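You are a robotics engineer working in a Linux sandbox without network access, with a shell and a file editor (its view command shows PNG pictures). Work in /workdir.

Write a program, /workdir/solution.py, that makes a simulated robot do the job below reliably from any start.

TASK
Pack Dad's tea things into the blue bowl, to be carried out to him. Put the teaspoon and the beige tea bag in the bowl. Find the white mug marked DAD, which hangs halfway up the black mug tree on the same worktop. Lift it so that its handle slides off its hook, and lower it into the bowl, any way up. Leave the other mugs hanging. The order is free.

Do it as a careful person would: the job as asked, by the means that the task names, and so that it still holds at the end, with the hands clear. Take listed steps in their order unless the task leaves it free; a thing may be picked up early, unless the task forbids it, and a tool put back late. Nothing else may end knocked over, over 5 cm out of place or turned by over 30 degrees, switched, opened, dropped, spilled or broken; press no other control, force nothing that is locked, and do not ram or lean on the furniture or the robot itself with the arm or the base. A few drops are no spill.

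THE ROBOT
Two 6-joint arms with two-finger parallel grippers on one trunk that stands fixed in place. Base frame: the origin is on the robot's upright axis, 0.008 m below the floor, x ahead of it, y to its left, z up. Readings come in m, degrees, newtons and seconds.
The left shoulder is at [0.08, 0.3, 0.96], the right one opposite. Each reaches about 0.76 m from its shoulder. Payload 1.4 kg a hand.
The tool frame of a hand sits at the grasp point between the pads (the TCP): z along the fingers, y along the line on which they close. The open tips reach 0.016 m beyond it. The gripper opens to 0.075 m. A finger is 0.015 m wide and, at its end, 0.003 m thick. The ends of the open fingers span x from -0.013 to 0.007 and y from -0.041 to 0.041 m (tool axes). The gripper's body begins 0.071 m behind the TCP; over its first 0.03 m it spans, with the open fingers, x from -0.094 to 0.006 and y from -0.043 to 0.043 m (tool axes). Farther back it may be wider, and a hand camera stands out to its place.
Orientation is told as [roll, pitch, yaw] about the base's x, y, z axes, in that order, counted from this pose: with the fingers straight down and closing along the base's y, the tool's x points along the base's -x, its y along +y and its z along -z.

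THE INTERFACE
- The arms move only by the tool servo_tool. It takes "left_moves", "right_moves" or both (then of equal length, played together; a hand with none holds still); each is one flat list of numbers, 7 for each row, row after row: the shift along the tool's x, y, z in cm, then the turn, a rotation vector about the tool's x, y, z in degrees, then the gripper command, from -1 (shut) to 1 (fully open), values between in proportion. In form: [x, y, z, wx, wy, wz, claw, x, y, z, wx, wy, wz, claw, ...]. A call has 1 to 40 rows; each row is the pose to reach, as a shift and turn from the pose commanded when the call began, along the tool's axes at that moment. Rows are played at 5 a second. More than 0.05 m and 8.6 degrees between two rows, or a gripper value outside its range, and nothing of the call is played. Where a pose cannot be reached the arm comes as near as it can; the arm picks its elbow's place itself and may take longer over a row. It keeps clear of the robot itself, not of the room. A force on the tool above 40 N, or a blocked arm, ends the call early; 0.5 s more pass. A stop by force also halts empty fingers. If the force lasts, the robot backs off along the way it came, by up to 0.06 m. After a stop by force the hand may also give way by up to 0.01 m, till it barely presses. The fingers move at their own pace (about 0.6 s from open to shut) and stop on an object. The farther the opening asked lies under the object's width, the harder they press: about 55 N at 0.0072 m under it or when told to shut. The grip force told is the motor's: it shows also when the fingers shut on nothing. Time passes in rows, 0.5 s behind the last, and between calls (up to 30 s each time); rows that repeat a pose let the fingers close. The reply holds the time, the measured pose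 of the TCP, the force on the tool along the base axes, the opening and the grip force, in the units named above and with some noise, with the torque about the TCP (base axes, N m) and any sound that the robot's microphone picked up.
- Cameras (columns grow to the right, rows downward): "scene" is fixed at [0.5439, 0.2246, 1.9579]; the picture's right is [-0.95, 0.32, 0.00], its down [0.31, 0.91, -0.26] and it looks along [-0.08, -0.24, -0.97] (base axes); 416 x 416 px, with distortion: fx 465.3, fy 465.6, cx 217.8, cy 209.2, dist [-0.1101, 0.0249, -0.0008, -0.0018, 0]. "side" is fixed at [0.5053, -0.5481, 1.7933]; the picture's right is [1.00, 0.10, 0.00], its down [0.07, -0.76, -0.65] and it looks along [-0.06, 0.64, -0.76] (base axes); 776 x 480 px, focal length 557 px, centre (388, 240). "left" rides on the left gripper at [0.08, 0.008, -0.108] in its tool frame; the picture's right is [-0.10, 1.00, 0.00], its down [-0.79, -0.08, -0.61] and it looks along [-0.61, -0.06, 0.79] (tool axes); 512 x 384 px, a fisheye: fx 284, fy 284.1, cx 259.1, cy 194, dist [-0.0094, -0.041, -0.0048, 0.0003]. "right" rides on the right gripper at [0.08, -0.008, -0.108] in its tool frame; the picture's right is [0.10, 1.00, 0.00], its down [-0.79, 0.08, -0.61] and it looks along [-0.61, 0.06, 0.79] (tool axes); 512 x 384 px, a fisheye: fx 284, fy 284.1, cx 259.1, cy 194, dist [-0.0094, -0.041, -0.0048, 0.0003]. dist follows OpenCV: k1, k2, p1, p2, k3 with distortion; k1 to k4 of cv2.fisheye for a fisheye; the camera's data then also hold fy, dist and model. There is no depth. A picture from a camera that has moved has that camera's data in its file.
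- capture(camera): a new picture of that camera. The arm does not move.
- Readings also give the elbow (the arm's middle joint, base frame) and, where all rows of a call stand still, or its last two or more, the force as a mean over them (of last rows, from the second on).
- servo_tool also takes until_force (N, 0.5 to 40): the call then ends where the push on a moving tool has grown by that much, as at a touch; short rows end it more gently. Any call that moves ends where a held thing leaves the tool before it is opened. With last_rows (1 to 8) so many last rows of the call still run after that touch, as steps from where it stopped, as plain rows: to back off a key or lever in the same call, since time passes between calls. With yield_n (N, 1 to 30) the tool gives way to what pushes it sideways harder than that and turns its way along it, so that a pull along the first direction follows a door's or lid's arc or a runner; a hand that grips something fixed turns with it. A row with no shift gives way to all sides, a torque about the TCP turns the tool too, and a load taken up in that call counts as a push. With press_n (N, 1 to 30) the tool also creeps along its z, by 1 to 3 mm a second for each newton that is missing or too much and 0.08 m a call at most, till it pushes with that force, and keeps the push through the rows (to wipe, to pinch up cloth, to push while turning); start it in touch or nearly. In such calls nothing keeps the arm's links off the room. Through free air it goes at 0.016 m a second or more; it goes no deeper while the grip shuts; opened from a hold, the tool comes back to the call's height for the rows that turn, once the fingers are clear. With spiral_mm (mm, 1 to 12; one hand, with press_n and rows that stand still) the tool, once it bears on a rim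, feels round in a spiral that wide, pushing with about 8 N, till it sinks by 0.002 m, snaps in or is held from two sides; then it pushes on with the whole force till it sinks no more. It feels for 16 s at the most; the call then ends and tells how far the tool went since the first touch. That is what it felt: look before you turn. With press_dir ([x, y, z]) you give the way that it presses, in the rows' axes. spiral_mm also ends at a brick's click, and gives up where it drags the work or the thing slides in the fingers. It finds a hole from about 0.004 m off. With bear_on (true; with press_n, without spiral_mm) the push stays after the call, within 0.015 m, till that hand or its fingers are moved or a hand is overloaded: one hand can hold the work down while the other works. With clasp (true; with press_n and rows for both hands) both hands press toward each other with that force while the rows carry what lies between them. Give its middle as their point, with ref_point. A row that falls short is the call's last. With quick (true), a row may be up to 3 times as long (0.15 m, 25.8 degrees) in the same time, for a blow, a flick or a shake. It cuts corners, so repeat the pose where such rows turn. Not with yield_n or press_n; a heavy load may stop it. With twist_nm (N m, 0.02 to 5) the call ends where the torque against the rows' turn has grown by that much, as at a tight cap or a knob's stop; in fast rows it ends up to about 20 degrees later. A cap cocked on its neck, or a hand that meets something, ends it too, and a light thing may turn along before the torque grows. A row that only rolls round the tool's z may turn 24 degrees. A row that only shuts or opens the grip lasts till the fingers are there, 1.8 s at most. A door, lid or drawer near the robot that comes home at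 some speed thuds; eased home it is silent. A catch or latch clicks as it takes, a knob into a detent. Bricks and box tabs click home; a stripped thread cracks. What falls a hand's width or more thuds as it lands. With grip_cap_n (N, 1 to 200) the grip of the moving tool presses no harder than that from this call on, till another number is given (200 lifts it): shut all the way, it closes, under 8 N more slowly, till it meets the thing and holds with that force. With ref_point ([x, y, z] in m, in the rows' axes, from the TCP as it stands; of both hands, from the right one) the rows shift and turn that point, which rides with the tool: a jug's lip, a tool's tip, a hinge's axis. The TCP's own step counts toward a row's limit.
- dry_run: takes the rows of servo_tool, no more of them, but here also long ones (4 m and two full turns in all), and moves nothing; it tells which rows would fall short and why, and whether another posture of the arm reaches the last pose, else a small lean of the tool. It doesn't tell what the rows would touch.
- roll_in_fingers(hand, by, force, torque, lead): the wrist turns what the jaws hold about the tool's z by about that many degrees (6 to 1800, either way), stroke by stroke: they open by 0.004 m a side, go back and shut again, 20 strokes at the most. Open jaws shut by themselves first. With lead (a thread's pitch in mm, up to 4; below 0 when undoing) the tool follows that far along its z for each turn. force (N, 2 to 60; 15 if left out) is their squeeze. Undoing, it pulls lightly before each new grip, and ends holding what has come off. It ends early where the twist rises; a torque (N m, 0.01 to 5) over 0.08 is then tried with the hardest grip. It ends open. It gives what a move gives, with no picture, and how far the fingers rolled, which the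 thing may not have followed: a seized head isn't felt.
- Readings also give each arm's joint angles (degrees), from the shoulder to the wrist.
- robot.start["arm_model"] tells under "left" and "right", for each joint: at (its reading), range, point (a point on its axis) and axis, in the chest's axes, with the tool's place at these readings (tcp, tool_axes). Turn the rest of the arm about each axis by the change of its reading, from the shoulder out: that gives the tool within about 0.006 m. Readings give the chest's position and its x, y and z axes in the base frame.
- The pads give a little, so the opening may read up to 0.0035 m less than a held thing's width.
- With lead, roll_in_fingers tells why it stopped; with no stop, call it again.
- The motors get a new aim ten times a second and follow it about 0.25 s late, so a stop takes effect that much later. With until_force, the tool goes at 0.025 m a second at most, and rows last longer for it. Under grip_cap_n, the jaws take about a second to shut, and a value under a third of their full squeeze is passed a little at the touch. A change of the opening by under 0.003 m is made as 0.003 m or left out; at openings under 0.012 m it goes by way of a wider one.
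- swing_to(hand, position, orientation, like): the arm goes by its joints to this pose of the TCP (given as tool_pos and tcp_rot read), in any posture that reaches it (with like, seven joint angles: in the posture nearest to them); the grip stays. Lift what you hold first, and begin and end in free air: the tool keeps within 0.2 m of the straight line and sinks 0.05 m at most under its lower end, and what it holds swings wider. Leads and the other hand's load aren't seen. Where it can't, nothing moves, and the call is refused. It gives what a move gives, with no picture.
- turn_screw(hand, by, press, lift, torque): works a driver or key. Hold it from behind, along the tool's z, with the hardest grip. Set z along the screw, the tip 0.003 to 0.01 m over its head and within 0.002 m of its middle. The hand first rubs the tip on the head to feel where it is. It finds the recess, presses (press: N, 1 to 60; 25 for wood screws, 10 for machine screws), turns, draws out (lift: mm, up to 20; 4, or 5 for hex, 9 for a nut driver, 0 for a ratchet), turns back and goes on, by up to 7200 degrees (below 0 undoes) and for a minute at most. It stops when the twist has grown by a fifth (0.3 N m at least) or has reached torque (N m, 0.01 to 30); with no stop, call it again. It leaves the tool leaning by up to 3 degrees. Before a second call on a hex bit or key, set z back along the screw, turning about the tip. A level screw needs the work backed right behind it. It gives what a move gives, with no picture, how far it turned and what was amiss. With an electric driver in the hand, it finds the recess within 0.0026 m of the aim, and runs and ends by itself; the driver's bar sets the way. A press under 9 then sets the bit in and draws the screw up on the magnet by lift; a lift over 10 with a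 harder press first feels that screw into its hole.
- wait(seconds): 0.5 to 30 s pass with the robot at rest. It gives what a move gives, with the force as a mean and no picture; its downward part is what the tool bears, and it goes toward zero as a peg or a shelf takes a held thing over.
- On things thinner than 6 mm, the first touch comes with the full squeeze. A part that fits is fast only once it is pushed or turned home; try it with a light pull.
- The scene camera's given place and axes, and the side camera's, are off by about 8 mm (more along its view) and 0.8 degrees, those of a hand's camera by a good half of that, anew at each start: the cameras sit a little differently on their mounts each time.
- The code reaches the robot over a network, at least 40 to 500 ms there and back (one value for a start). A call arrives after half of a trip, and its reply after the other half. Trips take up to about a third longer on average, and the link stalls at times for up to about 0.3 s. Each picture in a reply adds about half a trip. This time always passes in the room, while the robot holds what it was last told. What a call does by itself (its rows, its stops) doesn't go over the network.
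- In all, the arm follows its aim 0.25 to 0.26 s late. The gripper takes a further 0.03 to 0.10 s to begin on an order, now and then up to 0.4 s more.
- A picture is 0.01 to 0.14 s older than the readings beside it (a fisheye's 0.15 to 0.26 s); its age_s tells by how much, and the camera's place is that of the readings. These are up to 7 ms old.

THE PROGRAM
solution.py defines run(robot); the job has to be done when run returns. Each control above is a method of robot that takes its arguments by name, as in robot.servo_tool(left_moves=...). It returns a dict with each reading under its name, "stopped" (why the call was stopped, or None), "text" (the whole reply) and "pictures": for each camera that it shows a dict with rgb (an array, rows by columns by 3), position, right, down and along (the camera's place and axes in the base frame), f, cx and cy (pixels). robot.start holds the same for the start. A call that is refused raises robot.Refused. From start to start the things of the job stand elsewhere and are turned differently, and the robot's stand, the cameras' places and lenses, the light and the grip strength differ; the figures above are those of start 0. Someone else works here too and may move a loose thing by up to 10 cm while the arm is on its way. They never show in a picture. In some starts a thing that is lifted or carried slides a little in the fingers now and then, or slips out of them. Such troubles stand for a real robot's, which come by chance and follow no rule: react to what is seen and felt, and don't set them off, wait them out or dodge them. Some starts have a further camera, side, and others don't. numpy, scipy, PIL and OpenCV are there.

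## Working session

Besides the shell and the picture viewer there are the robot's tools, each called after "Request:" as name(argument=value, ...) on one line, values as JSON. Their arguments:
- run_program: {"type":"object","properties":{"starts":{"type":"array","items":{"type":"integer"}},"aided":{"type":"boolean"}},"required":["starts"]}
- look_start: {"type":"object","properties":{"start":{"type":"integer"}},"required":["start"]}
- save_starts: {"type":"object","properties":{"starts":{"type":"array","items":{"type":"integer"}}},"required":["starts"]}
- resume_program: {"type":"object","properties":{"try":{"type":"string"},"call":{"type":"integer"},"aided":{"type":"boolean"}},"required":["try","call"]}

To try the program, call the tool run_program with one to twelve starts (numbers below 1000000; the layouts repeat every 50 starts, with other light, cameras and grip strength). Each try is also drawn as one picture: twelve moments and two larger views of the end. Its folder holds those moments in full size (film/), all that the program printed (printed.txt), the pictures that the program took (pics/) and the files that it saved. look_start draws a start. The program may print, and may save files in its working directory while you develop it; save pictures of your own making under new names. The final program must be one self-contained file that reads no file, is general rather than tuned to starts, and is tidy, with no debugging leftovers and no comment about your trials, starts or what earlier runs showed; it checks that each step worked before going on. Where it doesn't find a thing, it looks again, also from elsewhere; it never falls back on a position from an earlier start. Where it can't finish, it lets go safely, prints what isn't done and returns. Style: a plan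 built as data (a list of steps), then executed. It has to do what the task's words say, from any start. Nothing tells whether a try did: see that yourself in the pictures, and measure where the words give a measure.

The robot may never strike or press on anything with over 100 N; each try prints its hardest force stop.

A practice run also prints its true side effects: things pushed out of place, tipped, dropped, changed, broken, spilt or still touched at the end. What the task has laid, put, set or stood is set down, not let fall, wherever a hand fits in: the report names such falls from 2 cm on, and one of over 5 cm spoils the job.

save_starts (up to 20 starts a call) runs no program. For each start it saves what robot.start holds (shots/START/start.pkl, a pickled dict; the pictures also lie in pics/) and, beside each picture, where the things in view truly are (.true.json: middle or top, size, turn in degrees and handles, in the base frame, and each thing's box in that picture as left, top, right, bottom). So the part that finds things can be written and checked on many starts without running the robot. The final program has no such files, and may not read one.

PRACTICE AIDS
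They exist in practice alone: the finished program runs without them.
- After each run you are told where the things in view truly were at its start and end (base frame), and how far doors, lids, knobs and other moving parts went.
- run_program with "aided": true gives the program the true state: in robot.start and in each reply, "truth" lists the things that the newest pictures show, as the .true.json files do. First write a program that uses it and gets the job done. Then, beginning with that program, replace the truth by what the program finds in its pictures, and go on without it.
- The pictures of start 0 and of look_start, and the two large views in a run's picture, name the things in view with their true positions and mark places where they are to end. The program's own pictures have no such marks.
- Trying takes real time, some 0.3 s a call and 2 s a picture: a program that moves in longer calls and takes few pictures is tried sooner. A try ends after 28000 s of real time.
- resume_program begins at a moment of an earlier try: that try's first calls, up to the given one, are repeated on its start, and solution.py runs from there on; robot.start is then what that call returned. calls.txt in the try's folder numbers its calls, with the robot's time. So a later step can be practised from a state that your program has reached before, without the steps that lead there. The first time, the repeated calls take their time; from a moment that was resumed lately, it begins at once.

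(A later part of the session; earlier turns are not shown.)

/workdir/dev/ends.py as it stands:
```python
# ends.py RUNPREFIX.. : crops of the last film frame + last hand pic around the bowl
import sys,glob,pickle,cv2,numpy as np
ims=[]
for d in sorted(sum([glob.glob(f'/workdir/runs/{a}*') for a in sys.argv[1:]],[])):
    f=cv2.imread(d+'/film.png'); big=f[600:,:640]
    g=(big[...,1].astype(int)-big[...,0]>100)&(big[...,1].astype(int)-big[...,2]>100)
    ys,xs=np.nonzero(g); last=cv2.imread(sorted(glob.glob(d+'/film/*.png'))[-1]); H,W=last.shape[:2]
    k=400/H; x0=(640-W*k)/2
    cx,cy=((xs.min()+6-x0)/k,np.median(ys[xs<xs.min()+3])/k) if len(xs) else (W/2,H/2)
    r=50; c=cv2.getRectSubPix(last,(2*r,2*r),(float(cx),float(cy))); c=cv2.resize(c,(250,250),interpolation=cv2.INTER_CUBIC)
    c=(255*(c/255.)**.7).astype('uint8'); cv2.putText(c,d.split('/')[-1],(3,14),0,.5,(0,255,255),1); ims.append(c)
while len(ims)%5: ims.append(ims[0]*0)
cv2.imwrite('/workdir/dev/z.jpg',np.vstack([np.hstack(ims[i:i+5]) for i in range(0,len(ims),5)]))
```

Request:
run_program(starts=[350,352,356,358,361,364,366,369,371,373,377,382])

```text
start 350: the program ran to its end; ended at 320 s after 162 calls; force stops 0; side effects: none; picture: runs/034_start350/film.png
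truly, at the start (base frame, m): teaspoon middle [0.524, -0.188, 0.921], turned -176.0 degrees; cereal bowl middle [0.52, 0.035, 0.948], turned -3.0 degrees; tea bag middle [0.577, 0.169, 0.921], turned 64.0 degrees; mug middle [0.66, 0.201, 1.108], turned 165.0 degrees; microwave stop button middle [0.616, -0.439, 0.964], slid to -0.0 (shut 0.0, open 0.002); microwave start button middle [0.616, -0.483, 0.964], slid to -0.0 (shut 0.0, open 0.002); microwave door middle [0.634, -0.221, 1.061], turned to 0.0 degrees (shut 0.0, open 100.0); microwave time dial middle [0.607, -0.461, 1.066], turned to 0.0 degrees (shut 0.0, open 330.0); mug middle [0.711, 0.256, 0.993], turned 110.0 degrees; mug middle [0.686, 0.118, 0.993], turned -130.0 degrees
truly, at the end (base frame, m): teaspoon middle [0.548, 0.072, 0.967], turned -178.0 degrees; cereal bowl middle [0.52, 0.035, 0.948], turned -3.0 degrees; tea bag middle [0.521, 0.035, 0.928], turned 45.0 degrees; mug middle [0.512, 0.021, 0.988], turned -169.0 degrees; microwave door middle [0.634, -0.221, 1.061], turned to 0.0 degrees (shut 0.0, open 100.0); microwave time dial middle [0.607, -0.461, 1.066], turned to 0.0 degrees (shut 0.0, open 330.0); microwave stop button middle [0.616, -0.439, 0.964], slid to -0.0 (shut 0.0, open 0.002); microwave start button middle [0.616, -0.483, 0.964], slid to -0.0 (shut 0.0, open 0.002)
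truly, parts that move: microwave stop button slides from 0 (shut) to 2 (open) mm: -0 at the start, -0 to -0 on the way, -0 at the end; microwave start button slides from 0 (shut) to 2 (open) mm: -0 at the start, -0 to -0 on the way, -0 at the end; microwave door turns from 0 (shut) to 100 (open) degrees: 0 at the start, 0 to 0 on the way, 0 at the end; microwave time dial turns from 0 (shut) to 330 (open) degrees: 0 at the start, 0 to 0 on the way, 0 at the end; microwave turntable turns from 0 (shut) to 90 (open) degrees: 0 at the start, 0 to 0 on the way, 0 at the end; pan cupboard door turns from 0 (shut) to 108 (open) degrees: 0 at the start, 0 to 0 on the way, 0 at the end
Trying to put the tea bag in the bowl: stopped in row 9 (left hand): the held thing left the tool; the commanded pose is now the measured one
Trying to put the teaspoon in the bowl: stopped in row 8 (right hand): the held thing left the tool; the commanded pose is now the measured one

start 352: the program ran to its end; ended at 234 s after 123 calls; force stops 0; side effects: none; picture: runs/034_start352/film.png
truly, at the start (base frame, m): teaspoon middle [0.54, -0.278, 0.912], turned 104.0 degrees; cereal bowl middle [0.547, -0.117, 0.939], turned 86.0 degrees; tea bag middle [0.562, 0.04, 0.912], turned -153.0 degrees; mug middle [0.68, 0.022, 1.1], turned 164.0 degrees; microwave door middle [0.65, -0.423, 1.052], turned to 0.0 degrees (shut 0.0, open 100.0); pan cupboard door middle [0.497, -0.222, 0.508], turned to 0.0 degrees (shut 0.0, open 108.0); mug middle [0.705, -0.061, 0.985], turned -131.0 degrees; microwave stop button middle [0.63, -0.64, 0.956], slid to -0.0 (shut 0.0, open 0.002); mug middle [0.731, 0.077, 0.985], turned 109.0 degrees
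truly, at the end (base frame, m): teaspoon middle [0.544, -0.086, 0.953], turned -52.0 degrees; cereal bowl middle [0.547, -0.117, 0.939], turned 86.0 degrees; tea bag middle [0.546, -0.112, 0.923], turned -102.0 degrees; mug middle [0.529, -0.132, 0.98], turned 143.0 degrees; microwave door middle [0.65, -0.423, 1.052], turned to 0.0 degrees (shut 0.0, open 100.0)
truly, parts that move: microwave door turns from 0 (shut) to 100 (open) degrees: 0 at the start, 0 to 0 on the way, 0 at the end; pan cupboard door turns from 0 (shut) to 108 (open) degrees: 0 at the start, 0 to 0 on the way, 0 at the end; microwave stop button slides from 0 (shut) to 2 (open) mm: -0 at the start, -0 to -0 on the way, -0 at the end; microwave turntable turns from 0 (shut) to 90 (open) degrees: 0 at the start, 0 to 0 on the way, 0 at the end; microwave time dial turns from 0 (shut) to 330 (open) degrees: 0 at the start, 0 to 0 on the way, 0 at the end; microwave start button slides from 0 (shut) to 2 (open) mm: -0 at the start, -0 to -0 on the way, -0 at the end

start 356: the program ran to its end; ended at 214 s after 111 calls; force stops 0; side effects: none; picture: runs/034_start356/film.png
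truly, at the start (base frame, m): teaspoon middle [0.553, -0.146, 0.909], turned -41.0 degrees; cereal bowl middle [0.563, 0.117, 0.936], turned -160.0 degrees; tea bag middle [0.642, 0.281, 0.909], turned 86.0 degrees; mug middle [0.704, 0.27, 1.096], turned 168.0 degrees; microwave stop button middle [0.695, -0.383, 0.952], slid to -0.0 (shut 0.0, open 0.002); microwave start button middle [0.697, -0.427, 0.952], slid to -0.0 (shut 0.0, open 0.002); microwave time dial middle [0.687, -0.405, 1.054], turned to 0.0 degrees (shut 0.0, open 330.0); microwave door middle [0.701, -0.164, 1.049], turned to 0.0 degrees (shut 0.0, open 100.0); mug middle [0.734, 0.189, 0.981], turned -127.0 degrees; mug middle [0.751, 0.327, 0.981], turned 113.0 degrees; mug tree middle [0.782, 0.253, 1.113], turned -87.0 degrees
truly, at the end (base frame, m): teaspoon middle [0.554, 0.178, 0.961], turned -60.0 degrees; cereal bowl middle [0.561, 0.119, 0.936], turned -157.0 degrees; tea bag middle [0.54, 0.152, 0.935], turned 34.0 degrees; mug middle [0.567, 0.103, 0.971], turned -65.0 degrees; microwave door middle [0.701, -0.164, 1.049], turned to 0.0 degrees (shut 0.0, open 100.0)
truly, parts that move: microwave stop button slides from 0 (shut) to 2 (open) mm: -0 at the start, -0 to -0 on the way, -0 at the end; microwave start button slides from 0 (shut) to 2 (open) mm: -0 at the start, -0 to -0 on the way, -0 at the end; microwave time dial turns from 0 (shut) to 330 (open) degrees: 0 at the start, 0 to 0 on the way, 0 at the end; microwave door turns from 0 (shut) to 100 (open) degrees: 0 at the start, 0 to 0 on the way, 0 at the end; microwave turntable turns from 0 (shut) to 90 (open) degrees: 0 at the start, 0 to 0 on the way, 0 at the end; pan cupboard door turns from 0 (shut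) to 108 (open) degrees: 0 at the start, 0 to 0 on the way, 0 at the end

start 358: the program ran to its end; ended at 267 s after 141 calls; force stops 0; side effects: none; picture: runs/034_start358/film.png
truly, at the start (base frame, m): teaspoon middle [0.561, -0.171, 0.917], turned -115.0 degrees; cereal bowl middle [0.597, 0.013, 0.944], turned 34.0 degrees; tea bag middle [0.544, 0.193, 0.917], turned -38.0 degrees; mug middle [0.764, 0.174, 1.104], turned 163.0 degrees; microwave stop button middle [0.654, -0.415, 0.96], slid to -0.0 (shut 0.0, open 0.002); microwave start button middle [0.653, -0.459, 0.96], slid to -0.0 (shut 0.0, open 0.002); microwave time dial middle [0.644, -0.437, 1.062], turned to 0.0 degrees (shut 0.0, open 330.0); microwave door middle [0.677, -0.198, 1.057], turned to 0.0 degrees (shut 0.0, open 100.0); bakeware cupboard door middle [0.512, -0.515, 0.512], turned to 0.0 degrees (shut 0.0, open 108.0); mug middle [0.816, 0.228, 0.989], turned 108.0 degrees
truly, at the end (base frame, m): teaspoon middle [0.592, 0.047, 0.958], turned -123.0 degrees; cereal bowl middle [0.596, 0.013, 0.944], turned 36.0 degrees; tea bag middle [0.597, 0.014, 0.924], turned -29.0 degrees; mug middle [0.574, 0.0, 0.986], turned 145.0 degrees; microwave door middle [0.677, -0.198, 1.057], turned to 0.0 degrees (shut 0.0, open 100.0); microwave time dial middle [0.644, -0.437, 1.062], turned to 0.0 degrees (shut 0.0, open 330.0)
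truly, parts that move: microwave stop button slides from 0 (shut) to 2 (open) mm: -0 at the start, -0 to -0 on the way, -0 at the end; microwave start button slides from 0 (shut) to 2 (open) mm: -0 at the start, -0 to -0 on the way, -0 at the end; microwave time dial turns from 0 (shut) to 330 (open) degrees: 0 at the start, 0 to 0 on the way, 0 at the end; microwave door turns from 0 (shut) to 100 (open) degrees: 0 at the start, 0 to 0 on the way, 0 at the end; bakeware cupboard door turns from 0 (shut) to 108 (open) degrees: 0 at the start, 0 to 0 on the way, 0 at the end; microwave turntable turns from 0 (shut) to 90 (open) degrees: 0 at the start, 0 to 0 on the way, 0 at the end; pan cupboard door turns from 0 (shut) to 108 (open) degrees: 0 at the start, 0 to 0 on the way, 0 at the end
Trying to put the teaspoon in the bowl: stopped in row 10 (right hand): the held thing left the tool; the commanded pose is now the measured one

start 361: the program ran to its end; ended at 264 s after 127 calls; force stops 0; side effects: none; picture: runs/034_start361/film.png
truly, at the start (base frame, m): teaspoon middle [0.621, -0.215, 0.914], turned 177.0 degrees; cereal bowl middle [0.59, 0.061, 0.941], turned -84.0 degrees; tea bag middle [0.558, 0.222, 0.914], turned 107.0 degrees; mug middle [0.729, 0.207, 1.102], turned 168.0 degrees; microwave stop button middle [0.725, -0.446, 0.958], slid to -0.0 (shut 0.0, open 0.002); microwave door middle [0.73, -0.228, 1.054], turned to 0.0 degrees (shut 0.0, open 100.0); microwave start button middle [0.728, -0.49, 0.958], slid to -0.0 (shut 0.0, open 0.002); microwave time dial middle [0.718, -0.468, 1.059], turned to 0.0 degrees (shut 0.0, open 330.0); mug middle [0.776, 0.264, 0.987], turned 113.0 degrees; mug middle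 [0.76, 0.126, 0.987], turned -127.0 degrees; mug tree middle [0.808, 0.19, 1.118], turned -87.0 degrees
truly, at the end (base frame, m): teaspoon middle [0.63, 0.041, 0.959], turned -157.0 degrees; cereal bowl middle [0.59, 0.061, 0.941], turned -84.0 degrees; tea bag middle [0.591, 0.061, 0.921], turned -180.0 degrees; mug middle [0.58, 0.076, 0.988], turned 133.0 degrees
truly, parts that move: microwave stop button slides from 0 (shut) to 2 (open) mm: -0 at the start, -0 to -0 on the way, -0 at the end; microwave door turns from 0 (shut) to 100 (open) degrees: 0 at the start, 0 to 0 on the way, 0 at the end; microwave start button slides from 0 (shut) to 2 (open) mm: -0 at the start, -0 to -0 on the way, -0 at the end; microwave time dial turns from 0 (shut) to 330 (open) degrees: 0 at the start, 0 to 0 on the way, 0 at the end; microwave turntable turns from 0 (shut) to 90 (open) degrees: 0 at the start, 0 to 0 on the way, 0 at the end; pan cupboard door turns from 0 (shut) to 108 (open) degrees: 0 at the start, 0 to 0 on the way, 0 at the end
Trying to put the teaspoon in the bowl: the teaspoon is no longer where it was

start 364: the program ran to its end; ended at 260 s after 146 calls; force stops 0; side effects: none; picture: runs/034_start364/film.png
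truly, at the start (base frame, m): teaspoon middle [0.551, 0.009, 0.907], turned 145.0 degrees; cereal bowl middle [0.556, 0.177, 0.934], turned 101.0 degrees; tea bag middle [0.561, 0.317, 0.907], turned 25.0 degrees; mug middle [0.687, 0.3, 1.094], turned 170.0 degrees; microwave stop button middle [0.697, -0.332, 0.95], slid to -0.0 (shut 0.0, open 0.002); microwave start button middle [0.7, -0.376, 0.95], slid to -0.0 (shut 0.0, open 0.002); microwave time dial middle [0.69, -0.355, 1.052], turned to 0.0 degrees (shut 0.0, open 330.0); mug middle [0.72, 0.219, 0.979], turned -125.0 degrees; mug middle [0.733, 0.358, 0.979], turned 115.0 degrees; mug tree middle [0.766, 0.285, 1.11], turned -85.0 degrees; microwave door middle [0.696, -0.114, 1.047], turned to 0.0 degrees (shut 0.0, open 100.0); bakeware cupboard door middle [0.567, -0.448, 0.502], turned to 0.0 degrees (shut 0.0, open 108.0)
truly, at the end (base frame, m): teaspoon middle [0.563, 0.146, 0.948], turned 150.0 degrees; cereal bowl middle [0.557, 0.177, 0.934], turned 101.0 degrees; tea bag middle [0.559, 0.176, 0.915], turned 75.0 degrees; mug middle [0.552, 0.202, 0.984], turned 115.0 degrees
truly, parts that move: microwave stop button slides from 0 (shut) to 2 (open) mm: -0 at the start, -0 to -0 on the way, -0 at the end; microwave start button slides from 0 (shut) to 2 (open) mm: -0 at the start, -0 to -0 on the way, -0 at the end; microwave time dial turns from 0 (shut) to 330 (open) degrees: 0 at the start, 0 to 0 on the way, 0 at the end; microwave door turns from 0 (shut) to 100 (open) degrees: 0 at the start, 0 to 0 on the way, 0 at the end; bakeware cupboard door turns from 0 (shut) to 108 (open) degrees: 0 at the start, 0 to 0 on the way, 0 at the end; microwave turntable turns from 0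 (shut) to 90 (open) degrees: 0 at the start, 0 to 0 on the way, 0 at the end; pan cupboard door turns from 0 (shut) to 108 (open) degrees: 0 at the start, 0 to 0 on the way, 0 at the end
Trying to put the teaspoon in the bowl: stopped in row 2 (left hand): the held thing left the tool; the commanded pose is now the measured one

start 366: the program ran to its end; ended at 285 s after 153 calls; force stops 0; side effects: none; picture: runs/034_start366/film.png
truly, at the start (base frame, m): teaspoon middle [0.502, -0.229, 0.921], turned 29.0 degrees; cereal bowl middle [0.516, 0.013, 0.948], turned -84.0 degrees; tea bag middle [0.572, 0.162, 0.921], turned -55.0 degrees; mug middle [0.668, 0.089, 1.109], turned 161.0 degrees; microwave stop button middle [0.591, -0.464, 0.965], slid to -0.0 (shut 0.0, open 0.002); microwave start button middle [0.588, -0.508, 0.965], slid to -0.0 (shut 0.0, open 0.002); microwave door middle [0.622, -0.248, 1.061], turned to 0.0 degrees (shut 0.0, open 100.0); microwave time dial middle [0.58, -0.485, 1.066], turned to 0.0 degrees (shut 0.0, open 330.0); mug middle [0.722, 0.14, 0.994], turned 106.0 degrees; mug tree middle [0.744, 0.063, 1.125], turned -94.0 degrees; mug middle [0.689, 0.004, 0.994], turned -134.0 degrees
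truly, at the end (base frame, m): teaspoon middle [0.552, -0.004, 0.965], turned 105.0 degrees; cereal bowl middle [0.516, 0.012, 0.948], turned -83.0 degrees; tea bag middle [0.515, 0.012, 0.928], turned -25.0 degrees; mug middle [0.495, 0.014, 0.996], turned 169.0 degrees; microwave door middle [0.622, -0.248, 1.061], turned to 0.0 degrees (shut 0.0, open 100.0); microwave time dial middle [0.58, -0.485, 1.066], turned to 0.0 degrees (shut 0.0, open 330.0); microwave stop button middle [0.591, -0.464, 0.965], slid to -0.0 (shut 0.0, open 0.002); microwave start button middle [0.588, -0.508, 0.965], slid to -0.0 (shut 0.0, open 0.002)
truly, parts that move: microwave stop button slides from 0 (shut) to 2 (open) mm: -0 at the start, -0 to -0 on the way, -0 at the end; microwave start button slides from 0 (shut) to 2 (open) mm: -0 at the start, -0 to -0 on the way, -0 at the end; microwave door turns from 0 (shut) to 100 (open) degrees: 0 at the start, 0 to 0 on the way, 0 at the end; microwave time dial turns from 0 (shut) to 330 (open) degrees: 0 at the start, 0 to 0 on the way, 0 at the end; microwave turntable turns from 0 (shut) to 90 (open) degrees: 0 at the start, 0 to 0 on the way, 0 at the end; pan cupboard door turns from 0 (shut) to 108 (open) degrees: 0 at the start, 0 to 0 on the way, 0 at the end
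Trying to put the teaspoon in the bowl: the teaspoon lies otherwise than the grip was planned for
Trying to put the teaspoon in the bowl: stopped in row 5 (right hand): the held thing left the tool; the commanded pose is now the measured one

start 369: the program ran to its end; ended at 210 s after 114 calls; force stops 0; side effects: none; picture: runs/034_start369/film.png
truly, at the start (base frame, m): teaspoon middle [0.594, -0.045, 0.919], turned 172.0 degrees; cereal bowl middle [0.558, 0.098, 0.946], turned 104.0 degrees; tea bag middle [0.607, 0.264, 0.919], turned -87.0 degrees; mug middle [0.707, 0.257, 1.106], turned 166.0 degrees; microwave stop button middle [0.679, -0.396, 0.962], slid to -0.0 (shut 0.0, open 0.002); microwave start button middle [0.68, -0.44, 0.962], slid to -0.0 (shut 0.0, open 0.002); microwave time dial middle [0.671, -0.418, 1.064], turned to 0.0 degrees (shut 0.0, open 330.0); microwave door middle [0.692, -0.178, 1.059], turned to 0.0 degrees (shut 0.0, open 100.0); mug middle [0.735, 0.175, 0.991], turned -129.0 degrees; mug middle [0.757, 0.313, 0.991], turned 111.0 degrees; mug tree middle [0.785, 0.238, 1.122], turned -89.0 degrees; bakeware cupboard door middle [0.543, -0.503, 0.514], turned to 0.0 degrees (shut 0.0, open 108.0)
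truly, at the end (base frame, m): teaspoon middle [0.572, 0.135, 0.962], turned -152.0 degrees; cereal bowl middle [0.558, 0.098, 0.946], turned 104.0 degrees; tea bag middle [0.56, 0.098, 0.926], turned -107.0 degrees; mug middle [0.546, 0.093, 0.989], turned 108.0 degrees; microwave door middle [0.692, -0.178, 1.059], turned to 0.0 degrees (shut 0.0, open 100.0)
truly, parts that move: microwave stop button slides from 0 (shut) to 2 (open) mm: -0 at the start, -0 to -0 on the way, -0 at the end; microwave start button slides from 0 (shut) to 2 (open) mm: -0 at the start, -0 to -0 on the way, -0 at the end; microwave time dial turns from 0 (shut) to 330 (open) degrees: 0 at the start, 0 to 0 on the way, 0 at the end; microwave door turns from 0 (shut) to 100 (open) degrees: 0 at the start, 0 to 0 on the way, 0 at the end; bakeware cupboard door turns from 0 (shut) to 108 (open) degrees: 0 at the start, 0 to 0 on the way, 0 at the end; microwave turntable turns from 0 (shut) to 90 (open) degrees: 0 at the start, 0 to 0 on the way, 0 at the end; pan cupboard door turns from 0 (shut) to 108 (open) degrees: 0 at the start, 0 to 0 on the way, 0 at the end

start 371: the program ran to its end; ended at 249 s after 140 calls; force stops 0; side effects: none; picture: runs/034_start371/film.png
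truly, at the start (base frame, m): teaspoon middle [0.621, -0.002, 0.908], turned 115.0 degrees; cereal bowl middle [0.562, 0.175, 0.935], turned -91.0 degrees; tea bag middle [0.601, 0.325, 0.908], turned -149.0 degrees; mug middle [0.697, 0.321, 1.095], turned 168.0 degrees; microwave stop button middle [0.695, -0.336, 0.951], slid to -0.0 (shut 0.0, open 0.002); microwave start button middle [0.697, -0.38, 0.951], slid to -0.0 (shut 0.0, open 0.002); microwave time dial middle [0.687, -0.359, 1.053], turned to 0.0 degrees (shut 0.0, open 330.0); mug middle [0.728, 0.24, 0.98], turned -127.0 degrees; mug middle [0.744, 0.379, 0.98], turned 113.0 degrees; mug tree middle [0.776, 0.305, 1.112], turned -87.0 degrees; microwave door middle [0.699, -0.118, 1.048], turned to 0.0 degrees (shut 0.0, open 100.0); bakeware cupboard door middle [0.562, -0.449, 0.503], turned to 0.0 degrees (shut 0.0, open 108.0)
truly, at the end (base frame, m): teaspoon middle [0.596, 0.149, 0.952], turned -167.0 degrees; cereal bowl middle [0.562, 0.175, 0.935], turned -91.0 degrees; tea bag middle [0.562, 0.175, 0.915], turned -89.0 degrees; mug middle [0.551, 0.193, 0.983], turned 107.0 degrees; microwave time dial middle [0.687, -0.359, 1.053], turned to 0.0 degrees (shut 0.0, open 330.0)
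truly, parts that move: microwave stop button slides from 0 (shut) to 2 (open) mm: -0 at the start, -0 to -0 on the way, -0 at the end; microwave start button slides from 0 (shut) to 2 (open) mm: -0 at the start, -0 to -0 on the way, -0 at the end; microwave time dial turns from 0 (shut) to 330 (open) degrees: 0 at the start, 0 to 0 on the way, 0 at the end; microwave door turns from 0 (shut) to 100 (open) degrees: 0 at the start, 0 to 0 on the way, 0 at the end; bakeware cupboard door turns from 0 (shut) to 108 (open) degrees: 0 at the start, 0 to 0 on the way, 0 at the end; microwave turntable turns from 0 (shut) to 90 (open) degrees: 0 at the start, 0 to 0 on the way, 0 at the end; pan cupboard door turns from 0 (shut) to 108 (open) degrees: 0 at the start, 0 to 0 on the way, 0 at the end
Trying to put the teaspoon in the bowl: the teaspoon is not in the fingers

start 373: the program ran to its end; ended at 207 s after 117 calls; force stops 0; side effects: none; picture: runs/034_start373/film.png
truly, at the start (base frame, m): teaspoon middle [0.605, -0.165, 0.911], turned -10.0 degrees; cereal bowl middle [0.555, -0.056, 0.939], turned -89.0 degrees; tea bag middle [0.523, 0.084, 0.911], turned -74.0 degrees; mug middle [0.685, 0.067, 1.099], turned 166.0 degrees; microwave door middle [0.668, -0.369, 1.052], turned to 0.0 degrees (shut 0.0, open 100.0); microwave stop button middle [0.655, -0.586, 0.955], slid to -0.0 (shut 0.0, open 0.002); mug middle [0.735, 0.123, 0.984], turned 111.0 degrees; pan cupboard door middle [0.51, -0.173, 0.507], turned to 0.0 degrees (shut 0.0, open 108.0); microwave start button middle [0.656, -0.63, 0.955], slid to -0.0 (shut 0.0, open 0.002); microwave time dial middle [0.647, -0.609, 1.056], turned to 0.0 degrees (shut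 0.0, open 330.0); mug middle [0.713, -0.015, 0.984], turned -129.0 degrees
truly, at the end (base frame, m): teaspoon middle [0.556, -0.096, 0.954], turned 40.0 degrees; cereal bowl middle [0.555, -0.056, 0.939], turned -89.0 degrees; tea bag middle [0.554, -0.056, 0.918], turned -29.0 degrees; mug middle [0.545, -0.039, 0.985], turned 165.0 degrees; microwave door middle [0.668, -0.369, 1.052], turned to 0.0 degrees (shut 0.0, open 100.0)
truly, parts that move: microwave door turns from 0 (shut) to 100 (open) degrees: 0 at the start, 0 to 0 on the way, 0 at the end; microwave stop button slides from 0 (shut) to 2 (open) mm: -0 at the start, -0 to -0 on the way, -0 at the end; pan cupboard door turns from 0 (shut) to 108 (open) degrees: 0 at the start, 0 to 0 on the way, 0 at the end; microwave start button slides from 0 (shut) to 2 (open) mm: -0 at the start, -0 to -0 on the way, -0 at the end; microwave time dial turns from 0 (shut) to 330 (open) degrees: 0 at the start, 0 to 0 on the way, 0 at the end; microwave turntable turns from 0 (shut) to 90 (open) degrees: 0 at the start, 0 to 0 on the way, 0 at the end

start 377: the program ran to its end; ended at 311 s after 154 calls; force stops 0; side effects: none; picture: runs/034_start377/film.png
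truly, at the start (base frame, m): teaspoon middle [0.612, -0.177, 0.922], turned -53.0 degrees; cereal bowl middle [0.614, 0.028, 0.949], turned -83.0 degrees; tea bag middle [0.681, 0.164, 0.922], turned 42.0 degrees; mug middle [0.731, 0.164, 1.11], turned 172.0 degrees; microwave door middle [0.757, -0.268, 1.062], turned to 0.0 degrees (shut 0.0, open 100.0); mug middle [0.774, 0.224, 0.995], turned 117.0 degrees; microwave stop button middle [0.767, -0.486, 0.965], slid to -0.0 (shut 0.0, open 0.002); mug middle [0.766, 0.085, 0.995], turned -123.0 degrees; microwave start button middle [0.772, -0.529, 0.965], slid to -0.0 (shut 0.0, open 0.002); mug tree middle [0.81, 0.152, 1.126], turned -83.0 degrees
truly, at the end (base frame, m): teaspoon middle [0.612, 0.005, 0.96], turned 107.0 degrees; cereal bowl middle [0.614, 0.028, 0.949], turned -83.0 degrees; tea bag middle [0.615, 0.028, 0.929], turned 41.0 degrees; mug middle [0.615, 0.045, 0.996], turned -165.0 degrees
truly, parts that move: microwave door turns from 0 (shut) to 100 (open) degrees: 0 at the start, 0 to 0 on the way, 0 at the end; microwave stop button slides from 0 (shut) to 2 (open) mm: -0 at the start, -0 to -0 on the way, -0 at the end; microwave start button slides from 0 (shut) to 2 (open) mm: -0 at the start, -0 to -0 on the way, -0 at the end; microwave turntable turns from 0 (shut) to 90 (open) degrees: 0 at the start, 0 to 0 on the way, 0 at the end; microwave time dial turns from 0 (shut) to 330 (open) degrees: 0 at the start, 0 to 0 on the way, 0 at the end; pan cupboard door turns from 0 (shut) to 108 (open) degrees: 0 at the start, 0 to 0 on the way, 0 at the end
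Trying to put the teaspoon in the bowl: stopped in row 6 (left hand): the held thing left the tool; the commanded pose is now the measured one
Trying to put the teaspoon in the bowl: the hand does not get to its place

start 382: the program ran to its end; ended at 195 s after 114 calls; force stops 0; side effects: none; picture: runs/034_start382/film.png
truly, at the start (base frame, m): teaspoon middle [0.579, -0.136, 0.903], turned 173.0 degrees; cereal bowl middle [0.556, -0.026, 0.931], turned 172.0 degrees; tea bag middle [0.53, 0.192, 0.903], turned -153.0 degrees; mug middle [0.721, 0.13, 1.091], turned 160.0 degrees; microwave stop button middle [0.608, -0.454, 0.947], slid to -0.0 (shut 0.0, open 0.002); microwave start button middle [0.605, -0.498, 0.947], slid to -0.0 (shut 0.0, open 0.002); microwave door middle [0.643, -0.239, 1.044], turned to 0.0 degrees (shut 0.0, open 100.0); microwave time dial middle [0.598, -0.476, 1.048], turned to 0.0 degrees (shut 0.0, open 330.0); mug middle [0.776, 0.181, 0.976], turned 105.0 degrees; mug middle [0.74, 0.046, 0.976], turned -135.0 degrees
truly, at the end (base frame, m): teaspoon middle [0.593, -0.048, 0.949], turned -174.0 degrees; cereal bowl middle [0.556, -0.026, 0.931], turned 172.0 degrees; tea bag middle [0.557, -0.025, 0.91], turned 153.0 degrees; mug middle [0.54, -0.01, 0.978], turned 163.0 degrees; microwave door middle [0.643, -0.239, 1.044], turned to 0.0 degrees (shut 0.0, open 100.0); microwave time dial middle [0.598, -0.476, 1.048], turned to 0.0 degrees (shut 0.0, open 330.0); microwave stop button middle [0.608, -0.454, 0.947], slid to -0.0 (shut 0.0, open 0.002)
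truly, parts that move: microwave stop button slides from 0 (shut) to 2 (open) mm: -0 at the start, -0 to -0 on the way, -0 at the end; microwave start button slides from 0 (shut) to 2 (open) mm: -0 at the start, -0 to -0 on the way, -0 at the end; microwave door turns from 0 (shut) to 100 (open) degrees: 0 at the start, 0 to 0 on the way, 0 at the end; microwave time dial turns from 0 (shut) to 330 (open) degrees: 0 at the start, 0 to 0 on the way, 0 at the end; microwave turntable turns from 0 (shut) to 90 (open) degrees: 0 at the start, 0 to 0 on the way, 0 at the end; pan cupboard door turns from 0 (shut) to 108 (open) degrees: 0 at the start, 0 to 0 on the way, 0 at the end
```

```bash
cd /workdir && python3 dev/ends.py 034
```

```text
(no output)
```

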